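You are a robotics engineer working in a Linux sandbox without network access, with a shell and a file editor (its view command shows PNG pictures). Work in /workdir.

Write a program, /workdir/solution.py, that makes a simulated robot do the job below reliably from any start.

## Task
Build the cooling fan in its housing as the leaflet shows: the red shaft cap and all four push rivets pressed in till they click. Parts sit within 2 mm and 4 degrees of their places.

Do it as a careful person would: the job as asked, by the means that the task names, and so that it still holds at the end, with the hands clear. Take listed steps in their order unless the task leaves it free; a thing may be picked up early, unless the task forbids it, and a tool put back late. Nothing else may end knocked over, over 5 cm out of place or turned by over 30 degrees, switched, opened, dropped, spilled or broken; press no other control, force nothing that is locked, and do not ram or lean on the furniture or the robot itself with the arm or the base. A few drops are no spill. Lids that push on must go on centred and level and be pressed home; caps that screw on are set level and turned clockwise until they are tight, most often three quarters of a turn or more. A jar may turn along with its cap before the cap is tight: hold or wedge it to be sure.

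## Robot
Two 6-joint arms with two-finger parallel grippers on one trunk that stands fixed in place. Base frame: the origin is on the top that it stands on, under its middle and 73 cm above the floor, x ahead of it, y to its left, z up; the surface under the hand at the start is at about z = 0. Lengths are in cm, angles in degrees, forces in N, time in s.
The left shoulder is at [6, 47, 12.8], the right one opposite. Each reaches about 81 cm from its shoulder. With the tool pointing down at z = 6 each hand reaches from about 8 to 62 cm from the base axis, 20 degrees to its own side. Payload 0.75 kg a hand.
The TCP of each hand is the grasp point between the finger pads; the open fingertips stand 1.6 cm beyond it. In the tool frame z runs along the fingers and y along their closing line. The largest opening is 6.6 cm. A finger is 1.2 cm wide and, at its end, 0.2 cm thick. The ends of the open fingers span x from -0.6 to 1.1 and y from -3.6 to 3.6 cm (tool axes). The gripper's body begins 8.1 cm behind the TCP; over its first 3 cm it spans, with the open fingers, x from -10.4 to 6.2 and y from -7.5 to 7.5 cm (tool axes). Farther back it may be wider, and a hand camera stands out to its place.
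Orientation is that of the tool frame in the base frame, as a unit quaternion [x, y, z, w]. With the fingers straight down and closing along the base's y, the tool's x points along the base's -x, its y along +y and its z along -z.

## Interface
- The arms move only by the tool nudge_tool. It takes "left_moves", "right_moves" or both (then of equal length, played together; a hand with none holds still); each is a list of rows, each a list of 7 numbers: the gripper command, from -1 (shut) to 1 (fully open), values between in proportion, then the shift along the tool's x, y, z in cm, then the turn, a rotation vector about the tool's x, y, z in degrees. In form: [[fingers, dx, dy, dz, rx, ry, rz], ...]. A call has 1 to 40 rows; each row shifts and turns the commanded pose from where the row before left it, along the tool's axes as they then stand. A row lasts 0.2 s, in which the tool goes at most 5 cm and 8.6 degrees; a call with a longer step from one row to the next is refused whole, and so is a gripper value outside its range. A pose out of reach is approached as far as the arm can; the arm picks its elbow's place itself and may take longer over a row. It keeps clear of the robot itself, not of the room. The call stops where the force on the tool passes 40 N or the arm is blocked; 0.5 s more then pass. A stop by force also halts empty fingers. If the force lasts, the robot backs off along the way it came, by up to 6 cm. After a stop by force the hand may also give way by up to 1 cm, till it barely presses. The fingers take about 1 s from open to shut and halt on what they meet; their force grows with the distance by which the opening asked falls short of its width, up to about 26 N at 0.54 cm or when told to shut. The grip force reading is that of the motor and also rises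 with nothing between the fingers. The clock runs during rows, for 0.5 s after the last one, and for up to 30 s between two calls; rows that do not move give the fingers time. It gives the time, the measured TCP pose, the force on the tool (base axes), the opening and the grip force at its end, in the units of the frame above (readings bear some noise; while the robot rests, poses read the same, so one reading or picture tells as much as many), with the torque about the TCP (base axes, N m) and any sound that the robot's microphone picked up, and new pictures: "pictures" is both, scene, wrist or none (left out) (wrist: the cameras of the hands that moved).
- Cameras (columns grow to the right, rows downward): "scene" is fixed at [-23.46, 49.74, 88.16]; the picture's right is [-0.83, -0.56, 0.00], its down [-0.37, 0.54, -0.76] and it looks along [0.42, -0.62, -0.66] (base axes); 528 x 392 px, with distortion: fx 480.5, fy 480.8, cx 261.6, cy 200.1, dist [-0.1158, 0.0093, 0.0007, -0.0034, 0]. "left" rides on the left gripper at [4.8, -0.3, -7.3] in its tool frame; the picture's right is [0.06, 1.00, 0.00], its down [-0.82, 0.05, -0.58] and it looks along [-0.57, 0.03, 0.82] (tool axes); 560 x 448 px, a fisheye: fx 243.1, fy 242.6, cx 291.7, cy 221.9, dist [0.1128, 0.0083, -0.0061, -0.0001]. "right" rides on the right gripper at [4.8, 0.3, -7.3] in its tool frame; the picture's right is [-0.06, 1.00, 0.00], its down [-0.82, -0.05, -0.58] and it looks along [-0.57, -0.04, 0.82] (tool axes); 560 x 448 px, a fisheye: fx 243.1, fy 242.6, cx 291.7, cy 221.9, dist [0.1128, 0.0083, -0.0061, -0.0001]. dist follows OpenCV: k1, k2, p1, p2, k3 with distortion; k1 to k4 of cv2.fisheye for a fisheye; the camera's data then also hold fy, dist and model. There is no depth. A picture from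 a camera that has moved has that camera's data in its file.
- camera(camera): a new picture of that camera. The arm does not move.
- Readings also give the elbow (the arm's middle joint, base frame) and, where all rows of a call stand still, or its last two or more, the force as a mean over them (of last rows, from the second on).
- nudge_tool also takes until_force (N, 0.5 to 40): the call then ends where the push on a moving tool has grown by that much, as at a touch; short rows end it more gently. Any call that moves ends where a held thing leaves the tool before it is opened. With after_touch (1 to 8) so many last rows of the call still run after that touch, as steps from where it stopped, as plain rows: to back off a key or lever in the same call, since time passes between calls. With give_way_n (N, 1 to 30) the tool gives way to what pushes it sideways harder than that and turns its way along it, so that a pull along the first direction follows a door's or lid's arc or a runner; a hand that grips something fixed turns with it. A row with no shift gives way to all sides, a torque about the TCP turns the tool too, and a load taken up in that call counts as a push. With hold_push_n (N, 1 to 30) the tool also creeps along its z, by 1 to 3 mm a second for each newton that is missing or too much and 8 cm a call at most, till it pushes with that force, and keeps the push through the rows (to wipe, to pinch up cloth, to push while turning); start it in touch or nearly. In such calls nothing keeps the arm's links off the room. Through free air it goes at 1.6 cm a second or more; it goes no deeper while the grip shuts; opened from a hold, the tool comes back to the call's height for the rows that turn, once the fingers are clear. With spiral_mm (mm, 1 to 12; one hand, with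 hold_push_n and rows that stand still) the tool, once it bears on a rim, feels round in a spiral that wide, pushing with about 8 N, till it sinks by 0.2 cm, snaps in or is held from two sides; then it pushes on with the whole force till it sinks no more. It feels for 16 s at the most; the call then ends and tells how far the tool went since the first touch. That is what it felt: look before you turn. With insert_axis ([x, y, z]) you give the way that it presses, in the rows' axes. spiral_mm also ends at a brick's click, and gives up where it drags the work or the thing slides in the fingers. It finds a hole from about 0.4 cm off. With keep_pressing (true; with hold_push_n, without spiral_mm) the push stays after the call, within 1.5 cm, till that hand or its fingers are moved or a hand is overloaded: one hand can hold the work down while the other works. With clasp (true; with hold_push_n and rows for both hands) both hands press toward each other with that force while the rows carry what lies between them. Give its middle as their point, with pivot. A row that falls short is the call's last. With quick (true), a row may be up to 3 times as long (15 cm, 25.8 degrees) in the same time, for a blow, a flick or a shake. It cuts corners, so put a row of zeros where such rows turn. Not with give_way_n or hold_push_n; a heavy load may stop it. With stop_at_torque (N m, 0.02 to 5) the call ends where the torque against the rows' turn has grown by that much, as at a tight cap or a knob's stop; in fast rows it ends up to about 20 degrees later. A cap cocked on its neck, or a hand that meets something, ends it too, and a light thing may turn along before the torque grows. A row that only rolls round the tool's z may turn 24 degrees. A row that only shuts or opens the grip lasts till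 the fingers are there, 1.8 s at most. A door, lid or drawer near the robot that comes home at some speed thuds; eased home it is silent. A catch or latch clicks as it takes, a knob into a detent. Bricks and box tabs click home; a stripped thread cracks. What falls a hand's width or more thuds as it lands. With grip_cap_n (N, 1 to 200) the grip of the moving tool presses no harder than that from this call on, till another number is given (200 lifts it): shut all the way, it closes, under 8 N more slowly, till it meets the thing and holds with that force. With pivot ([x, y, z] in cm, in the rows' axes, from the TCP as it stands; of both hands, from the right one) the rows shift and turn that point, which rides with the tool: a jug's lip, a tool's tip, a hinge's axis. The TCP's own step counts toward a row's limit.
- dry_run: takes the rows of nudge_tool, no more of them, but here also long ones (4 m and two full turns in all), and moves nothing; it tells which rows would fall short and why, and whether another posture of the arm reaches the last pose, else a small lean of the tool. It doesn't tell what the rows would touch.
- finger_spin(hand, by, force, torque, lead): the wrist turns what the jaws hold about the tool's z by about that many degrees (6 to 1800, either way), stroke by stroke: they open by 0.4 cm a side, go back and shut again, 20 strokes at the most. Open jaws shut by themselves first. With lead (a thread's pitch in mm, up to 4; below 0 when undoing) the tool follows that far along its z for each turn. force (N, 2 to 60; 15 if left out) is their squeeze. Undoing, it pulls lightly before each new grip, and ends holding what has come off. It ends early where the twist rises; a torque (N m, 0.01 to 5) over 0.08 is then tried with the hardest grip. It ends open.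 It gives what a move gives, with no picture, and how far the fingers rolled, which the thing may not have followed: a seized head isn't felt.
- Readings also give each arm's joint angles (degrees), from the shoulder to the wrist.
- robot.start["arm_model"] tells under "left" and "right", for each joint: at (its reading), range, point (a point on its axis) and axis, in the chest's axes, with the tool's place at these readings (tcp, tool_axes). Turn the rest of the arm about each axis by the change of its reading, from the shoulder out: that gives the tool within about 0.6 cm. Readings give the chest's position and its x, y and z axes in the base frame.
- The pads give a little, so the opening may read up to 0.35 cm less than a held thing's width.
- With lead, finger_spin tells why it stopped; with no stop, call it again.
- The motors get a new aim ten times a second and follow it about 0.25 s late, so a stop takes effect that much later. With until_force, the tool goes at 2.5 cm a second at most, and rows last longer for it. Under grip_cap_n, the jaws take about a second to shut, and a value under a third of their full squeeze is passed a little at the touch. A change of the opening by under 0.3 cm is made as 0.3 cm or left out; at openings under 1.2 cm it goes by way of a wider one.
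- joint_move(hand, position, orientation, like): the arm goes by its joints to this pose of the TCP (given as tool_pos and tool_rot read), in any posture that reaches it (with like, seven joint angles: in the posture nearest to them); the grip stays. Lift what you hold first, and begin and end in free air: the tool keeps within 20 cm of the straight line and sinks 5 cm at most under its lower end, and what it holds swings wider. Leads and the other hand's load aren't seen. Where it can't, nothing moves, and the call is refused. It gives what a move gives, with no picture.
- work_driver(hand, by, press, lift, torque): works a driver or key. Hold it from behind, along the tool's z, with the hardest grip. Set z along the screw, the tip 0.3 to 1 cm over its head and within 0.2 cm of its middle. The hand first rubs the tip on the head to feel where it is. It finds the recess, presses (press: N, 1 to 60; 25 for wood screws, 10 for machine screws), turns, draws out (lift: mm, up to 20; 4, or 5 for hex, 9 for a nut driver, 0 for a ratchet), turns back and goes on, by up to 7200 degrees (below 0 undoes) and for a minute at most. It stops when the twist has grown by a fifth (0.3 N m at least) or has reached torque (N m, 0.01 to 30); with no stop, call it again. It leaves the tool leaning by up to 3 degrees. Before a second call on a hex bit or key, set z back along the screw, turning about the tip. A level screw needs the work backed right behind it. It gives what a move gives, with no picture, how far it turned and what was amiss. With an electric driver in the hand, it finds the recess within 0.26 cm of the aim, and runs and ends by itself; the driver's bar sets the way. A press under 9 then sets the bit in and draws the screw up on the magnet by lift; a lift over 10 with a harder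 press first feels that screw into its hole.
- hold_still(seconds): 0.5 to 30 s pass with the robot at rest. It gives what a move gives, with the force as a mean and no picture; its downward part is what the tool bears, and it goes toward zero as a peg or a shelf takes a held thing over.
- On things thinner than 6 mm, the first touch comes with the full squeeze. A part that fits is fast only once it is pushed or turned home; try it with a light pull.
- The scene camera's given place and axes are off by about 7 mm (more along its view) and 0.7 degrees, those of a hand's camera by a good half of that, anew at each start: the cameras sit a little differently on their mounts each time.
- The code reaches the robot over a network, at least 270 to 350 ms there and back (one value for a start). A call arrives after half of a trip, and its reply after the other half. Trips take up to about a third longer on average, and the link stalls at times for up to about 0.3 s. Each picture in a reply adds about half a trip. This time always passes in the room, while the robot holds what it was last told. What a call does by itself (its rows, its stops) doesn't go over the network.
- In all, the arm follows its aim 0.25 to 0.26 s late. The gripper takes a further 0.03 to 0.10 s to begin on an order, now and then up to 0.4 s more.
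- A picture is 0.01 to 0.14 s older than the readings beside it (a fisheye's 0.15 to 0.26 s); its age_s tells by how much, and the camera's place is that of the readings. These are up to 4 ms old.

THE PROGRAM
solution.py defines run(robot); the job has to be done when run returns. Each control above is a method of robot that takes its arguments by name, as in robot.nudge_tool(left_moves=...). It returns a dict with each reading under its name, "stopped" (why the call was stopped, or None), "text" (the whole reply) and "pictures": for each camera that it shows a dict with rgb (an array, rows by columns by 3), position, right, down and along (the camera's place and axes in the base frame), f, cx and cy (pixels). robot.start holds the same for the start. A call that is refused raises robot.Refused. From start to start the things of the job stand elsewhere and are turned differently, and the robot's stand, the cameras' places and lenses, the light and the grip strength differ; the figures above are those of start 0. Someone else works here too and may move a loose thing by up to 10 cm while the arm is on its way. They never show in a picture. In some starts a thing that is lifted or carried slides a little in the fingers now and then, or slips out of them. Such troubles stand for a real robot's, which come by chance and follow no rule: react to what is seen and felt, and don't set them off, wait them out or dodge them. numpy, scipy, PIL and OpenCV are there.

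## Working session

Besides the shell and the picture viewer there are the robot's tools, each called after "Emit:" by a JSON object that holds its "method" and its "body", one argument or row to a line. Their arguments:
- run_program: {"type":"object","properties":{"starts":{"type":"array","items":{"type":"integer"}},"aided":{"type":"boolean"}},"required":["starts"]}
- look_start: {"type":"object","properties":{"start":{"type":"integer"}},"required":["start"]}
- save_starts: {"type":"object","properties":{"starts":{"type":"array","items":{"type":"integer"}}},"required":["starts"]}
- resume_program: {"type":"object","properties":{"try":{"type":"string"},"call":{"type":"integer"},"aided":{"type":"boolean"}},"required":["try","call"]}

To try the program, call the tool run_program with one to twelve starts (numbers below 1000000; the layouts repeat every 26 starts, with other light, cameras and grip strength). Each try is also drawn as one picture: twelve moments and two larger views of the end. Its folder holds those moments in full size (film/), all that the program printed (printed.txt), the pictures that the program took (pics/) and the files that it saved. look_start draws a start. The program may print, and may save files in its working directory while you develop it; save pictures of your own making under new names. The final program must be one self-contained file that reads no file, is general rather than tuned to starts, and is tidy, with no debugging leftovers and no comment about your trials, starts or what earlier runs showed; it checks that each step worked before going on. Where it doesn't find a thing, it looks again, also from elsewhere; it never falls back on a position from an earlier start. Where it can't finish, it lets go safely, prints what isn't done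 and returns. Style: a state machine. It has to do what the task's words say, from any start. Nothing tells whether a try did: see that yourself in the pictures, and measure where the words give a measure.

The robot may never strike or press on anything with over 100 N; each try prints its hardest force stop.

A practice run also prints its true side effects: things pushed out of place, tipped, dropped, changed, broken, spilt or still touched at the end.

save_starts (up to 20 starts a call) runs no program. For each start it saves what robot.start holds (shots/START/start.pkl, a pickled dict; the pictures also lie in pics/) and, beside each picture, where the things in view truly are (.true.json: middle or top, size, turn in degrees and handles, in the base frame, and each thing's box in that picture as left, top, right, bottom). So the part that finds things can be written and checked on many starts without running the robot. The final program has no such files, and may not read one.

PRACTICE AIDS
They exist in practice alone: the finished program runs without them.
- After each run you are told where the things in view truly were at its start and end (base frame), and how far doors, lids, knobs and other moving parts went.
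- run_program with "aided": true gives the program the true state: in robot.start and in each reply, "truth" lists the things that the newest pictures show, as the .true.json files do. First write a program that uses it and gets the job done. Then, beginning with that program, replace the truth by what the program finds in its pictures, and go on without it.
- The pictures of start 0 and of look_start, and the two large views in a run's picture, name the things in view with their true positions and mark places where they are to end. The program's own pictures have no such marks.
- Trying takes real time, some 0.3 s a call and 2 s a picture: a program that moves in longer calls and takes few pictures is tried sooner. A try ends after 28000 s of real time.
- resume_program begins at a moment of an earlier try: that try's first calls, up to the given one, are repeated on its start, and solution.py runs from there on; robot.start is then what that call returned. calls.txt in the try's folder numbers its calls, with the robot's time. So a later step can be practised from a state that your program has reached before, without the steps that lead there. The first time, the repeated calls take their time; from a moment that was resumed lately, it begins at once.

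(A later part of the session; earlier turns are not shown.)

```bash
cd /workdir && ls -la . src dev runs && wc -l src/* dev/* && cat build.py src/10_geometry.py src/20_picture.py
```

```text
.:
total 92
drwxr-xr-x  8 agent agent  4096 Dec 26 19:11 .
drwxr-xr-x 22 root  root   4096 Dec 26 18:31 ..
-rw-r--r--  1 agent agent   262 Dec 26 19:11 build.py
drwxr-xr-x  2 agent agent  4096 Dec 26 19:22 dev
drwxr-xr-x  2 agent agent  4096 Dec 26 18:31 pics
drwxr-xr-x 15 agent agent  4096 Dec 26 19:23 runs
drwxr-xr-x 28 agent agent  4096 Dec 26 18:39 shots
-rw-r--r--  1 agent agent 50980 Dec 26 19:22 solution.py
drwxr-xr-x  2 agent agent  4096 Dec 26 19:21 src
drwxr-xr-x  3 agent agent  4096 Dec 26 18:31 start0
-rw-r--r--  1 agent agent  1095 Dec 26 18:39 survey.py

dev:
total 68
drwxr-xr-x 2 agent agent 4096 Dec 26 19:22 .
drwxr-xr-x 8 agent agent 4096 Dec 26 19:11 ..
-rw-r--r-- 1 agent agent 2419 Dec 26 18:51 base0.py
-rw-r--r-- 1 agent agent  518 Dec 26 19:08 cal_006_start0.pkl
-rw-r--r-- 1 agent agent 2986 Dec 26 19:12 exp1.py
-rw-r--r-- 1 agent agent 1988 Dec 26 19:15 exp2.py
-rw-r--r-- 1 agent agent 1603 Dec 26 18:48 geo0.py
-rw-r--r-- 1 agent agent  853 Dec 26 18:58 kin0.py
-rw-r--r-- 1 agent agent 1086 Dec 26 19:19 layouts.py
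-rw-r--r-- 1 agent agent 3431 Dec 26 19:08 lib.py
-rw-r--r-- 1 agent agent  996 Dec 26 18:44 mont.py
-rw-r--r-- 1 agent agent 9916 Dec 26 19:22 proto.py
-rw-r--r-- 1 agent agent 1316 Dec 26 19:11 recorder.py
-rw-r--r-- 1 agent agent 4201 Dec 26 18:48 shape0.py

runs:
total 60
drwxr-xr-x 15 agent agent 4096 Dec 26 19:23 .
drwxr-xr-x  8 agent agent 4096 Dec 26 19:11 ..
drwxr-xr-x  3 agent agent 4096 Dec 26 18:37 002_start1
drwxr-xr-x  4 agent agent 4096 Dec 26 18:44 004_start0
drwxr-xr-x  4 agent agent 4096 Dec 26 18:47 005_start0
drwxr-xr-x  4 agent agent 4096 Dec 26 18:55 006_start0
drwxr-xr-x  4 agent agent 4096 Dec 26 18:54 006_start2
drwxr-xr-x  4 agent agent 4096 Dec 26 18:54 006_start5
drwxr-xr-x  4 agent agent 4096 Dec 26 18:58 007_start0
drwxr-xr-x  4 agent agent 4096 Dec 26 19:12 008_start0
drwxr-xr-x  4 agent agent 4096 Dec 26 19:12 008_start1
drwxr-xr-x  4 agent agent 4096 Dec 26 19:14 009_start0
drwxr-xr-x  4 agent agent 4096 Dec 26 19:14 009_start1
drwxr-xr-x  4 agent agent 4096 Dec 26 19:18 010_start0
drwxr-xr-x  4 agent agent 4096 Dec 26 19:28 011_start0

src:
total 60
drwxr-xr-x 2 agent agent  4096 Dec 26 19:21 .
drwxr-xr-x 8 agent agent  4096 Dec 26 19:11 ..
-rw-r--r-- 1 agent agent  4954 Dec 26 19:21 10_geometry.py
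-rw-r--r-- 1 agent agent 11082 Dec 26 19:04 20_picture.py
-rw-r--r-- 1 agent agent  8318 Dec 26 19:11 30_models.py
-rw-r--r-- 1 agent agent  4034 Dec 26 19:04 40_calibration.py
-rw-r--r-- 1 agent agent  6887 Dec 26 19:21 50_hand.py
-rw-r--r-- 1 agent agent  4473 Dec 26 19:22 60_room.py
  143 src/10_geometry.py
  215 src/20_picture.py
  190 src/30_models.py
   91 src/40_calibration.py
  142 src/50_hand.py
   90 src/60_room.py
   46 dev/base0.py
    0 dev/cal_006_start0.pkl
   38 dev/exp1.py
   28 dev/exp2.py
   31 dev/geo0.py
   18 dev/kin0.py
   17 dev/layouts.py
   51 dev/lib.py
   19 dev/mont.py
  137 dev/proto.py
   37 dev/recorder.py
   77 dev/shape0.py
 1370 total
import glob,sys
s=''.join(open(f).read() for f in sorted(glob.glob('/workdir/src/*.py')))
for f in sys.argv[1:]: s+=open(f'/workdir/dev/{f}.py').read()
compile(s,'solution.py','exec'); open('/workdir/solution.py','w').write(s); print(len(s.split('\n')),'lines')
import cv2
import numpy as np
from scipy import ndimage
from scipy.optimize import least_squares
from scipy.spatial.transform import Rotation

# ---------------------------------------------------------------------------
# Rigid motions (4 x 4 matrices; lengths in cm, angles in degrees)
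# ---------------------------------------------------------------------------

X, Y, Z = np.eye(3)


def unit(v):
    return v / (np.linalg.norm(v, axis=-1, keepdims=True) + 1e-12)


def pose(rotation=np.eye(3), position=(0, 0, 0)):
    result = np.eye(4)
    result[:3, :3] = rotation
    result[:3, 3] = position
    return result


def shift(x=0.0, y=0.0, z=0.0):
    return pose(position=(x, y, z))


def turn(vector):
    return pose(cv2.Rodrigues(np.radians(vector, dtype=float))[0])


def placed(x, y, z=0.0, yaw=0.0):
    return shift(x, y, z) @ turn(Z * yaw)


def inverse(a):
    return pose(a[:3, :3].T, -a[:3, :3].T @ a[:3, 3])


def carry(a, points):
    return np.asarray(points) @ a[:3, :3].T + a[:3, 3]


def rotation_vector(rotation):
    return Rotation.from_matrix(rotation).as_rotvec(degrees=True)


def difference(a, b):
    """Shift and turn, in the outer frame's axes, that bring pose b to pose a."""
    return np.r_[a[:3, 3] - b[:3, 3], rotation_vector(a[:3, :3] @ b[:3, :3].T)]


def displaced(a, step):
    """The counterpart of difference: pose a after such a shift and turn."""
    return pose(turn(step[3:])[:3, :3] @ a[:3, :3], a[:3, 3] + step[:3])


def angle_between(a, b):
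    return np.degrees(np.arccos(np.clip(unit(a) @ unit(b), -1, 1)))


def heading(vector):
    return np.degrees(np.arctan2(vector[1], vector[0]))


def wrapped(angle, period=360.0):
    return (angle + period / 2) % period - period / 2


def levelled(a, z=0.0):
    return placed(a[0, 3], a[1, 3], z, heading(a[:3, 0]))


def apart(a, b):
    """Horizontal distance between two poses."""
    return np.linalg.norm(a[:2, 3] - b[:2, 3])


# ---------------------------------------------------------------------------
# The right arm and its gripper
# ---------------------------------------------------------------------------

UPPER_ARM = np.array([6.0, 0.0, 30.0])
FOREARM = 30.0
WRIST_TO_TCP = 20.0
FULL_OPENING = 6.6
TIP = np.array([0.305, 0.0, 1.61])          # middle of the fingertips' end edge, tool frame
TIP_HALF_WIDTH = 0.5
TIP_THICKNESS = 0.176
DOWN = turn(Y * 180)


class Arm:
    """Kinematics of the six joints, from the shoulder out."""

    def __init__(self, shoulder):
        self.shoulder = np.asarray(shoulder, float)

    def frames(self, q):
        base = pose(position=self.shoulder) @ turn(Z * q[0])
        upper = base @ turn(Y * q[1])
        elbow = upper @ shift(*UPPER_ARM) @ turn(Y * q[2])
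        roll = elbow @ shift(z=FOREARM) @ turn(Z * q[3])
        wrist = roll @ turn(Y * q[4])
        return base, upper, elbow, roll, wrist, wrist @ turn(Z * q[5]) @ shift(z=WRIST_TO_TCP)

    def tool(self, q):
        return self.frames(q)[-1]

    def jacobian(self, q, point=(0, 0, 0)):
        """Shift (cm) and turn (degrees) of a point of the tool for one degree of each joint."""
        frames = np.array(self.frames(q))
        axes = frames[np.arange(6), :3, [2, 1, 1, 2, 1, 2]]
        levers = carry(frames[-1], point) - frames[:, :3, 3]
        return np.vstack([np.radians(np.cross(axes, levers)).T, axes.T])

    def joints(self, tools):
        """Joint angles, elbow up, for one tool pose or a stack of them; NaN out of reach."""
        wrist = tools[..., :3, 3] - WRIST_TO_TCP * tools[..., :3, 2] - self.shoulder
        out, up = np.hypot(wrist[..., 0], wrist[..., 1]), wrist[..., 2]
        span, upper = np.hypot(out, up), np.linalg.norm(UPPER_ARM)
        with np.errstate(invalid="ignore"):
            at_shoulder = np.arccos((span ** 2 + upper ** 2 - FOREARM ** 2) / (2 * span * upper))
            at_wrist = np.arccos((span ** 2 - upper ** 2 + FOREARM ** 2) / (2 * span * FOREARM))
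        swing = np.arctan2(wrist[..., 1], wrist[..., 0])
        lean = np.arctan2(out, up) - at_shoulder - np.arctan2(UPPER_ARM[0], UPPER_ARM[2])
        pitch = np.arctan2(out, up) + at_wrist
        cs, ss, cp, sp = np.cos(swing), np.sin(swing), np.cos(pitch), np.sin(pitch)
        forearm = np.stack([np.stack([cs * cp, ss * cp, -sp], -1),
                            np.stack([-ss, cs, 0 * cs], -1),
                            np.stack([cs * sp, ss * sp, cp], -1)], -2)
        hand = forearm @ tools[..., :3, :3]
        return np.degrees(np.stack([
            swing, lean, pitch - lean,
            np.arctan2(hand[..., 1, 2], hand[..., 0, 2]),
            np.arccos(np.clip(hand[..., 2, 2], -1, 1)),
            np.arctan2(hand[..., 2, 1], -hand[..., 2, 0])], -1))


def tool_at(point, yaw, lean=0.0, roll=0.0):
    """Tool pose with the fingertips at a point; lean > 0 lowers the camera's side, roll lowers one finger."""
    return placed(*point, yaw) @ turn(Y * -lean) @ turn(X * roll) @ DOWN @ shift(*-TIP)


# ---------------------------------------------------------------------------
# Pictures, and fitting edge models to them
# ---------------------------------------------------------------------------

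GREY, BLUE, RED, CREAM = range(4)
CHANNEL_MIX = np.array([[1 / 3, 1 / 3, 1 / 3], [-1, 0, 1], [1, -1, 0], [2.0, -0.5, -0.5]], np.float32)
POINT, TANGENT, OUTWARD, SIGN, CHANNEL = slice(0, 3), slice(3, 6), slice(6, 9), 9, 10


class View:
    """One fisheye picture of the right hand's camera."""

    def __init__(self, picture, opening):
        self.rgb = np.asarray(picture["rgb"])
        self.focal = np.array([picture["f"], picture["fy"]])
        self.centre = np.array([picture["cx"], picture["cy"]])
        self.distortion = np.asarray(picture["dist"])
        axes = np.column_stack([picture["right"], picture["down"], picture["along"]])
        self.read_pose = pose(Rotation.from_matrix(axes).as_matrix(), picture["position"])
        self.opening = opening
        self.camera = self.read_pose
        self.size = np.array(self.rgb.shape[1::-1])
        rows, columns = np.indices(self.rgb.shape[:2])
        radius = np.hypot(columns - self.centre[0], rows - self.centre[1])
        self.blind = (radius > 1.15 * self.focal[0]) | (rows < 3) | (rows >= self.size[1] - 3)
        self.blind |= (columns < 3) | (columns >= self.size[0] - 3)
        self.hidden = self.blind.copy()
        self.colour = self._balanced(~self.blind & (rows < 0.45 * self.size[1]))
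        self.channels = np.moveaxis(self.colour @ CHANNEL_MIX.T, -1, 0).copy()

    def _balanced(self, region):
        """The picture scaled so that its plain grey surfaces read (1, 1, 1)."""
        colour = cv2.GaussianBlur(self.rgb.astype(np.float32), (0, 0), 0.7)
        sample = colour[region][::5]
        level = sample.mean(1)
        plain = np.ptp(sample, axis=1) < 0.35 * level
        if plain.sum() > 200:
            sample, level = sample[plain], level[plain]
        return colour / np.maximum(np.median(sample[level >= np.median(level)], axis=0), 1)

    def pixels(self, points):
        """Picture positions of points given in the camera's frame."""
        aside = np.hypot(points[..., 0], points[..., 1]) + 1e-9
        angle = np.arctan2(aside, points[..., 2])
        bent = angle * np.polyval(np.r_[self.distortion[3::-1], 1], np.minimum(angle, 1.5) ** 2)
        return points[..., :2] * (bent / aside)[..., None] * self.focal + self.centre

    def project(self, points):
        return self.pixels(carry(inverse(self.camera), points))

    def indices(self, pixels):
        index = np.clip(np.round(pixels), 0, self.size - 1).astype(int)
        return index[..., 1], index[..., 0]

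    def sees(self, points):
        return ~self.hidden[self.indices(self.project(points))]

    def cover(self, pixels, margin=3):
        """Mark a polygon of the picture as hidden."""
        mask = np.zeros(self.hidden.shape, np.uint8)
        outline = [np.round(pixels).astype(np.int32)]
        cv2.fillPoly(mask, outline, 1)
        cv2.polylines(mask, outline, True, 1, 2 * margin + 1)
        self.hidden = self.hidden | (mask > 0)

    def plan(self, xs, ys, z):
        """The picture laid onto a level plane: colours by (x, y), and where they are valid."""
        grid = np.stack(np.broadcast_arrays(xs[:, None], ys[None, :], z), -1)
        pixels = self.project(grid).astype(np.float32)
        colour = cv2.remap(self.colour, pixels[..., 0], pixels[..., 1], cv2.INTER_LINEAR)
        return colour, ~self.hidden[self.indices(pixels)]


def edges(points, tangents, outwards, sign, channel):
    """Edge samples. sign: +1 where the channel rises outward, -1 where it falls, 0 for either."""
    count = len(points)
    return np.c_[points, np.broadcast_to(tangents, (count, 3)), np.broadcast_to(outwards, (count, 3)),
                 np.full(count, sign), np.full(count, channel)]


def ring(radius, z, count, sign, channel=GREY, centre=(0, 0)):
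    angles = (np.arange(count) + 0.5) * 2 * np.pi / count
    out = np.c_[np.cos(angles), np.sin(angles), 0 * angles]
    return edges(out * radius + [*centre, z], np.cross(Z, out), out, sign, channel)


def segment(start, end, outward, count, sign, channel=GREY):
    start, end = np.asarray(start, float), np.asarray(end, float)
    along = (np.arange(count)[:, None] + 0.5) / count
    return edges(start + (end - start) * along, unit(end - start), outward, sign, channel)


def moved(model, a):
    rotation = a[:3, :3].T
    return np.c_[carry(a, model[:, POINT]), model[:, TANGENT] @ rotation, model[:, OUTWARD] @ rotation, model[:, SIGN:]]


def fourfold(*parts):
    return np.vstack([moved(np.vstack(parts), turn(Z * 90 * k)) for k in range(4)])


def traced(view, model, mask):
    """Pixels and outward normals of edges given in the camera's frame, and which are in sight."""
    at = view.pixels(model[:, POINT])
    along = unit(view.pixels(model[:, POINT] + 0.01 * model[:, TANGENT]) - at)
    normal = along[:, ::-1] * [1, -1]
    outward = view.pixels(model[:, POINT] + 0.01 * model[:, OUTWARD]) - at
    normal *= np.where((normal * outward).sum(1) < 0, -1, 1)[:, None]
    return at, normal, ~mask[view.indices(at)]


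def profiles(view, model, at, normal, offsets):
    """Contrast across each edge, in its expected sense, at the offsets along its normal."""
    spread = normal[:, ::-1] * [1, -1]
    step = offsets[1] - offsets[0]
    wider = np.r_[offsets[0] - step, offsets, offsets[-1] + step]
    where = (at[:, None, None] + normal[:, None, None] * wider[None, :, None, None]
             + spread[:, None, None] * np.array([-1.0, 0.0, 1.0])[None, None, :, None])
    channel = np.broadcast_to(model[:, CHANNEL, None, None], where.shape[:-1])
    values = ndimage.map_coordinates(view.channels, [channel, where[..., 1], where[..., 0]], order=1, mode="nearest")
    level = ndimage.map_coordinates(view.channels[GREY], [at[:, 1], at[:, 0]], order=1, mode="nearest")
    values = values.mean(2)
    slope = (values[:, 2:] - values[:, :-2]) / (2 * step) / (0.3 + 0.7 * level[:, None])
    return np.where(model[:, SIGN, None] == 0, np.abs(slope), slope * model[:, SIGN, None])


def edge_offsets(view, model, at, normal, reach):
    """Distance in pixels from each edge sample to its match in the picture, and the match's contrast."""
    offsets = np.arange(-reach - 0.5, reach + 0.51, 0.5)
    slope = profiles(view, model, at, normal, offsets)
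    before, here, after = slope[:, :-2], slope[:, 1:-1], slope[:, 2:]
    appeal = np.where((here > before) & (here >= after), np.sqrt(np.maximum(here, 0)), 0)
    best = (appeal * np.exp(-0.5 * (offsets[1:-1] / reach) ** 2)).argmax(1)
    pick = np.arange(len(model)), best
    bend = np.minimum(before[pick] - 2 * here[pick] + after[pick], -1e-9)
    fine = np.clip(0.25 * (before[pick] - after[pick]) / bend, -0.25, 0.25)
    return offsets[1:-1][best] + fine, appeal[pick] ** 2


class Fit:
    """A fitted pose, how well the picture fixes it, and how many of the edges in sight agree."""

    def __init__(self, where, information, matched, in_sight):
        self.pose = where
        self.information = information
        self.matched = matched
        self.share = matched / max(in_sight, 1)

    def good(self, share, matched):
        return self.share >= share and self.matched >= matched


def fit_pose(views, model, start, spread, reaches=(4, 3, 2, 2), prior=None, cameras=None, unmasked=False):
    """Pose that lays a model's edges on the pictures.

    model(view, eye) gives the edges in sight from the point eye of its own frame; spread is how far the
    pose is expected to lie from prior (x, y, z, and turns about them); cameras replaces the views' poses.
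    """
    prior = start if prior is None else prior
    cameras = cameras or [view.camera for view in views]
    stiffness = np.diag(1 / np.asarray(spread, float) ** 2)
    where = start
    for reach in reaches:
        rows, misses, trust, in_sight = [], [], [], 0
        for view, camera in zip(views, cameras):
            local = inverse(camera) @ where
            seen = moved(model(view, inverse(local)[:3, 3]), local)
            at, normal, clear = traced(view, seen, view.blind if unmasked else view.hidden)
            seen, at, normal = seen[clear], at[clear], normal[clear]
            miss, contrast = edge_offsets(view, seen, at, normal, reach)
            pull = np.stack([((view.pixels(seen[:, POINT] + 0.01 * axis) - at) * normal).sum(1) / 0.01
                             for axis in (X, Y, Z)], 1) @ camera[:3, :3].T
            lever = carry(camera, seen[:, POINT]) - where[:3, 3]
            rows.append(np.c_[pull, np.radians(np.cross(lever, pull))])
            misses.append(miss)
            trust.append(np.clip((contrast - 0.008) / 0.03, 0, 1))
            in_sight += len(seen)
        rows, misses, trust = np.vstack(rows), np.concatenate(misses), np.concatenate(trust)
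        step = np.zeros(6)
        for scale in (0.6 * reach, 0.4 * reach, 0.3 * reach, 0.3 * reach):
            weights = trust / (1 + ((misses - rows @ step) / scale) ** 2) ** 2 / 0.5
            information = rows.T @ (rows * weights[:, None])
            step = np.linalg.solve(information + stiffness,
                                   rows.T @ (weights * misses) - stiffness @ difference(where, prior))
        where = displaced(where, step)
    matched = np.sum((trust > 0.15) & (np.abs(misses - rows @ step) < 0.8))
    return Fit(where, information, int(matched), in_sight)


def best_guesses(view, model, guesses, window, count=3, camera=None, unmasked=False):
    """Slide each guessed pose across the picture, up to window pixels; the poses whose edges lie best."""
    camera = view.camera if camera is None else camera
    smooth = [cv2.GaussianBlur(channel, (0, 0), 1.0) for channel in view.channels]
    scale = 1 / (0.3 + 0.7 * smooth[GREY])
    slopes = np.array([np.stack(np.gradient(channel)[::-1], -1) * scale[..., None] for channel in smooth])
    mask = view.blind if unmasked else view.hidden
    steps = np.arange(-window, window + 0.1, 1.0 if window <= 8 else 2.0)
    slides = np.stack(np.meshgrid(steps, steps), -1).reshape(-1, 2)
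    found = []
    for guess in guesses:
        local = inverse(camera) @ guess
        seen = moved(model(view, inverse(local)[:3, 3]), local)
        at, normal, _ = traced(view, seen, mask)
        index = view.indices(at + slides[:, None])
        slope = (slopes[(seen[:, CHANNEL].astype(int),) + index] * normal).sum(-1)
        slope = np.where(seen[:, SIGN] == 0, 0.5 * np.abs(slope), slope * seen[:, SIGN])
        scores = (np.tanh(slope / 0.04) * ~mask[index]).sum(1)
        middle = seen[:, POINT].mean(0)
        across = np.linalg.svd(middle[None])[2][1:]
        rate = np.stack([view.pixels(middle + 0.01 * axis) - view.pixels(middle) for axis in across], 1) / 0.01
        slide = np.linalg.solve(rate, slides[scores.argmax()]) @ across
        found.append((scores.max(), shift(*camera[:3, :3] @ slide) @ guess))
    return [guess for _, guess in sorted(found, key=lambda item: -item[0])[:count]]
```

```bash
cd /workdir && cat src/30_models.py src/40_calibration.py
```

```text
# ---------------------------------------------------------------------------
# Shapes of the parts and of the fingers
# ---------------------------------------------------------------------------

HOUSING_HALF = 6.2
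HOUSING_TOP = 3.77
BORE_RADIUS = 5.72
HOLE_OFFSET = 5.25
SHAFT_TOP = 4.2

ROTOR_RADIUS = 5.37
HUB_RADIUS = 2.1
HUB_TOP = 2.4
BLADE_TOP = 1.47
BLADES = 7

GUARD_RADIUS = 5.7
GUARD_TOP = 1.55
EAR_TOP = 0.55
KNOB_RADIUS = 1.7
KNOB_TOP = 2.7

CAP_RADIUS = 0.8
CAP_TOP = 1.1

FLANGE_RADIUS = 0.66
FLANGE_TOP = 0.17
HEAD_RADIUS = 0.61
HEAD_TOP = 0.9
SHANK_RADIUS = 0.225
SHANK_LENGTH = 1.18


def sight_radius(model, eye, z):
    """How far from the axis each edge's line of sight passes through the height z."""
    points = model[:, POINT]
    crossing = points + (eye - points) * ((z - points[:, 2]) / (eye[2] - points[:, 2]))[:, None]
    return np.hypot(crossing[:, 0], crossing[:, 1])


def screened(model, eye, cylinders, beyond=0.0):
    """Whose line of sight meets one of the (radius, low, high) cylinders; with beyond = 1, also behind the edge."""
    points = model[:, POINT]
    ray = eye - points
    nearest = -(points[:, :2] * ray[:, :2]).sum(1) / ((ray[:, :2] ** 2).sum(1) + 1e-9)
    hit = np.zeros(len(model), bool)
    for radius, low, high in cylinders:
        ends = np.sort((np.array([low + 0.02, high - 0.02]) - points[:, 2:]) / (ray[:, 2:] + 1e-9), axis=1)
        first, last = np.maximum(ends[:, 0], -beyond), np.minimum(ends[:, 1], 1)
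        closest = points[:, :2] + ray[:, :2] * np.clip(nearest, first, last)[:, None]
        hit |= (first < last) & (np.linalg.norm(closest, axis=1) < radius - 0.02)
    return hit


def facing(model, eye):
    """Cosine by which each edge's outward side faces the eye."""
    return (model[:, OUTWARD] * unit(eye - model[:, POINT])).sum(1)


def rim(radius, z, count, up, sign, channel):
    """The ring at the upper (up = 1) or lower (up = -1) end of a cylinder."""
    model = ring(radius, z, count, sign, channel)
    model[:, OUTWARD] = unit(model[:, OUTWARD] + up * Z)
    return model


def flanks(eye, lower, upper, count, sign, channel):
    """The two outline edges of a round body between two (radius, z) points of its profile."""
    toward = unit(eye * [1, 1, 0])
    lean = min(lower[0] / max(np.hypot(eye[0], eye[1]), 1e-6), 1.0)
    sides = [toward * lean + side * np.cross(Z, toward) * np.sqrt(1 - lean ** 2) for side in (1, -1)]
    return np.vstack([segment(out * lower[0] + Z * lower[1], out * upper[0] + Z * upper[1], out, count, sign, channel)
                      for out in sides])


def finger_corners(opening):
    """The near and far inner corners of the +y fingertip, and the two outline edges that run back from it."""
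    inner = TIP + Y * opening / 2
    return (inner + X * TIP_HALF_WIDTH, inner - X * TIP_HALF_WIDTH,
            np.array([0.199, 0.443, -1.0]), np.array([-0.352, 0.097, -1.0]))


def finger_edges(view, eye):
    near, far, outer, inner = finger_corners(view.opening)
    back = near + Y * TIP_THICKNESS
    one = np.vstack([segment(near - 0.15 * X, far + 0.15 * X, -Y, 6, 1),
                     segment(far + 0.2 * inner, far + 4.0 * inner, -Y, 20, 1),
                     segment(back + 0.15 * outer, back + 2.6 * outer, Z, 20, 1)])
    return np.vstack([one, moved(one, pose(np.diag([1, -1, 1])))])


def finger_outlines(opening):
    """For each finger, tool-frame points along the border of what it hides from the camera."""
    near, far, outer, inner = finger_corners(opening)
    back = near + Y * TIP_THICKNESS
    shoulder = back + 3.6 * outer
    border = np.vstack([shoulder + np.outer([30, 12, 8, 5, 3, 1.5], Y), back + np.outer(np.linspace(3.6, 0, 5), outer),
                        near, far + np.outer(np.linspace(0, 13, 9), inner), far + 13 * inner + 30 * Y])
    return border, border * [1, -1, 1]


HOUSING_FRAME = fourfold(ring(0.21, HOUSING_TOP, 10, 1, centre=(HOLE_OFFSET, HOLE_OFFSET)),
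                         segment([HOUSING_HALF, -4.3, HOUSING_TOP], [HOUSING_HALF, 4.3, HOUSING_TOP], X, 18, 0))
HOUSING_FEET = fourfold(segment([HOUSING_HALF, -5.6, 0], [HOUSING_HALF, 5.6, 0], X, 14, 0))
BORE_RIM = ring(BORE_RADIUS, HOUSING_TOP, 84, 1)
BORE_INSIDE = np.vstack([ring(BORE_RADIUS, 0, 48, 0), ring(1.85, 0.8, 24, -1, RED)])


def frame_edges(view, eye):
    """The housing's outside, in sight whatever has been put into it."""
    return np.vstack([HOUSING_FRAME, BORE_RIM, HOUSING_FEET[facing(HOUSING_FEET, eye) > 0.15]])


def housing_edges(view, eye):
    inside = BORE_INSIDE[sight_radius(BORE_INSIDE, eye, HOUSING_TOP) < BORE_RADIUS - 0.2]
    return np.vstack([frame_edges(view, eye), inside])


def blade_edge(radius, angle, z, side):
    """An edge of a blade: its tip (side 0), or the edge that leads (1) or trails (-1)."""
    out = np.c_[np.cos(np.radians(angle)), np.sin(np.radians(angle)), 0 * angle]
    points = out * np.reshape(radius, (-1, 1)) + Z * np.reshape(z, (-1, 1))
    return edges(points, unit(np.gradient(points, axis=0)), side * np.cross(Z, out) if side else out, 1, GREY)


def blade_outlines():
    across, inward = np.linspace(0.08, 0.92, 9), np.linspace(0.06, 0.5, 4)
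    radius, sweep = ROTOR_RADIUS - 3.37 * inward, -16.8 * inward + 5.4 * inward ** 2
    blade = np.vstack([blade_edge(ROTOR_RADIUS, -39.2 * across, BLADE_TOP - 1.12 * across - 0.16 * across ** 2, 0),
                       blade_edge(radius, sweep, BLADE_TOP, 1), blade_edge(radius, sweep - 39.2, 0.19, -1)])
    return np.vstack([moved(blade, turn(Z * 360 * k / BLADES)) for k in range(BLADES)])


BLADE_EDGES = blade_outlines()
HUB_EDGES = np.vstack([ring(HUB_RADIUS, HUB_TOP, 40, 0), ring(0.41, HUB_TOP, 20, 1)])


def rotor_edges(view, eye):
    return np.vstack([HUB_EDGES, BLADE_EDGES[~screened(BLADE_EDGES, eye, [(HUB_RADIUS + 0.1, 0, HUB_TOP)])]])


def ear_outlines():
    shoulder = [7.42, 0.93, EAR_TOP]
    half = np.vstack([segment([6.0, 0.66, EAR_TOP], shoulder, Y, 5, -1, BLUE),
                      segment(shoulder, [8.35, 0, EAR_TOP], unit(X + Y), 4, -1, BLUE)])
    ear = moved(np.vstack([half, moved(half, pose(np.diag([1, -1, 1])))]), turn(Z * 45))
    return fourfold(ear, ring(0.26, EAR_TOP, 8, 1, centre=(HOLE_OFFSET, HOLE_OFFSET)))


EAR_EDGES = ear_outlines()
GUARD_RIM = ring(GUARD_RADIUS, GUARD_TOP, 64, -1, BLUE)
SPOKE = np.vstack([segment([2.4, 0.13 * side, GUARD_TOP], [5.3, 0.13 * side, GUARD_TOP], Y * side, 4, -1)
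                   for side in (1, -1)])
GRILLE_EDGES = np.vstack([fourfold(SPOKE, moved(SPOKE, turn(Z * 45))), ring(5.43, GUARD_TOP, 32, 1, BLUE),
                          ring(KNOB_RADIUS, KNOB_TOP, 28, -1)])


def guard_edges(view, eye):
    return np.vstack([EAR_EDGES[~screened(EAR_EDGES, eye, [(GUARD_RADIUS + 0.1, 0, GUARD_TOP)])],
                      GUARD_RIM[facing(GUARD_RIM, eye) < 0.1],
                      GRILLE_EDGES[~screened(GRILLE_EDGES, eye, [(KNOB_RADIUS, GUARD_TOP, KNOB_TOP)])]])


CAP_RIMS = np.vstack([rim(CAP_RADIUS - 0.01, 0.02, 32, -1, -1, RED), rim(CAP_RADIUS - 0.03, CAP_TOP - 0.03, 32, 1, -1, RED)])


def cap_edges(view, eye):
    outline = CAP_RIMS[~screened(CAP_RIMS, eye, [(CAP_RADIUS - 0.02, 0.02, CAP_TOP - 0.03)], 1)]
    return np.vstack([outline, flanks(eye, (CAP_RADIUS, 0.1), (CAP_RADIUS, CAP_TOP - 0.1), 4, -1, RED)])


RIVET_BODY = [(FLANGE_RADIUS, 0, FLANGE_TOP), (HEAD_RADIUS - 0.03, 0, HEAD_TOP - 0.04), (SHANK_RADIUS, -0.87, 0)]
FLANGE_UNDERSIDE = rim(FLANGE_RADIUS, 0, 24, -1, 0, CREAM)
HEAD_RIMS = np.vstack([rim(FLANGE_RADIUS, FLANGE_TOP, 24, 1, -1, CREAM),
                       rim(HEAD_RADIUS - 0.03, HEAD_TOP - 0.04, 24, 1, -1, CREAM)])


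def rivet_edges(view, eye):
    sides = np.vstack([flanks(eye, (HEAD_RADIUS, FLANGE_TOP + 0.05), (HEAD_RADIUS, HEAD_TOP - 0.1), 5, -1, CREAM),
                       flanks(eye, (SHANK_RADIUS, -0.87), (SHANK_RADIUS, -0.05), 6, -1, CREAM),
                       flanks(eye, (0.08, -SHANK_LENGTH), (SHANK_RADIUS, -0.87), 3, -1, CREAM)])
    return np.vstack([FLANGE_UNDERSIDE[~screened(FLANGE_UNDERSIDE, eye, RIVET_BODY, eye[2] > -1.5)],
                      HEAD_RIMS[~screened(HEAD_RIMS, eye, RIVET_BODY, 1)], sides[~screened(sides, eye, RIVET_BODY)]])


def lying(x, y, yaw):
    """Pose of a rivet on its side, with its head toward yaw."""
    return placed(x, y, FLANGE_RADIUS - 0.01, yaw) @ turn(Y * 90)


# ---------------------------------------------------------------------------
# Where the hand and its camera truly are
# ---------------------------------------------------------------------------

JOINT_SPREAD = np.array([0.05, 1.0, 1.0, 3.0, 3.0, 3.0])
MOUNT_SPREAD = np.array([0.4, 0.4, 0.4, 0.4, 0.4, 0.4])
READING_NOISE = np.array([0.04, 0.04, 0.04, 0.1, 0.1, 0.1])


def whitener(information, noise):
    """Matrix that scales a pose error to standard deviations."""
    covariance = np.linalg.inv(information + 1e-3 * np.eye(6)) + np.diag(np.square(noise))
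    return np.linalg.inv(np.linalg.cholesky(covariance))


class Calibration:
    """Errors of the joint readings and of the camera's mount, learnt from things that lie on the table."""

    def __init__(self, arm, given_mount):
        self.arm = arm
        self.given_mount = given_mount
        self.mount = given_mount
        self.offsets = np.zeros(6)
        self.finger_fit = None
        self.landmarks = []
        self.sightings = []

    def read_joints(self, view):
        return self.arm.joints(view.read_pose @ inverse(self.given_mount))

    def tool(self, joints):
        return self.arm.tool(joints + self.offsets)

    def joints(self, tools):
        return self.arm.joints(tools) - self.offsets

    def place(self, view):
        """Give a view its true camera pose and mask the fingers in it."""
        view.tool = self.tool(self.read_joints(view))
        view.camera = view.tool @ self.mount
        view.hidden = view.blind
        for outline in finger_outlines(view.opening):
            view.cover(view.pixels(carry(inverse(self.mount), outline)))
        return view

    def learn_fingers(self, views):
        """Fix the mount by the outline of the fingers; False if it is not found."""
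        mounts = [self.mount] * len(views)
        starts = best_guesses(views[0], finger_edges, [shift(*step * unit(TIP - self.mount[:3, 3]))
                                                       for step in np.arange(-0.9, 1.0, 0.3)],
                              24, 3, self.mount, unmasked=True)
        fits = [fit_pose(views, finger_edges, start, [1, 1, 1, 0.4, 0.4, 0.4], (5, 4, 3, 2, 2), np.eye(4), mounts, True)
                for start in starts]
        best = max(fits, key=lambda fit: fit.matched)
        if not best.good(0.5, 60):
            return False
        self.finger_fit = (inverse(self.mount) @ best.pose, whitener(best.information, [0.01] * 3 + [0.15] * 3))
        self.mount = inverse(self.finger_fit[0])
        return True

    def add_landmark(self, where):
        self.landmarks.append(np.r_[where[:2, 3], heading(where[:3, 0])])
        return len(self.landmarks) - 1

    def landmark(self, index):
        x, y, yaw = self.landmarks[index]
        return placed(x, y, 0, yaw)

    def add_sighting(self, index, view, fit):
        self.sightings.append((index, self.read_joints(view), inverse(view.camera) @ fit.pose,
                               whitener(fit.information, READING_NOISE)))

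    def solve(self):
        def residuals(values):
            mount = displaced(self.given_mount, values[6:12])
            parts = [values[:6] / JOINT_SPREAD, values[6:12] / MOUNT_SPREAD]
            if self.finger_fit is not None:
                parts.append(self.finger_fit[1] @ difference(mount @ self.finger_fit[0], np.eye(4)))
            for index, joints, seen, weight in self.sightings:
                x, y, yaw = values[12 + 3 * index:15 + 3 * index]
                parts.append(weight @ difference(self.arm.tool(joints + values[:6]) @ mount @ seen, placed(x, y, 0, yaw)))
            return np.concatenate(parts)

        start = np.r_[self.offsets, difference(self.mount, self.given_mount), np.ravel(self.landmarks)]
        result = least_squares(residuals, start, loss="soft_l1", f_scale=2.0, max_nfev=15)
        self.offsets = result.x[:6]
        self.mount = displaced(self.given_mount, result.x[6:12])
        self.landmarks = list(result.x[12:].reshape(-1, 3))
        return result.fun
```

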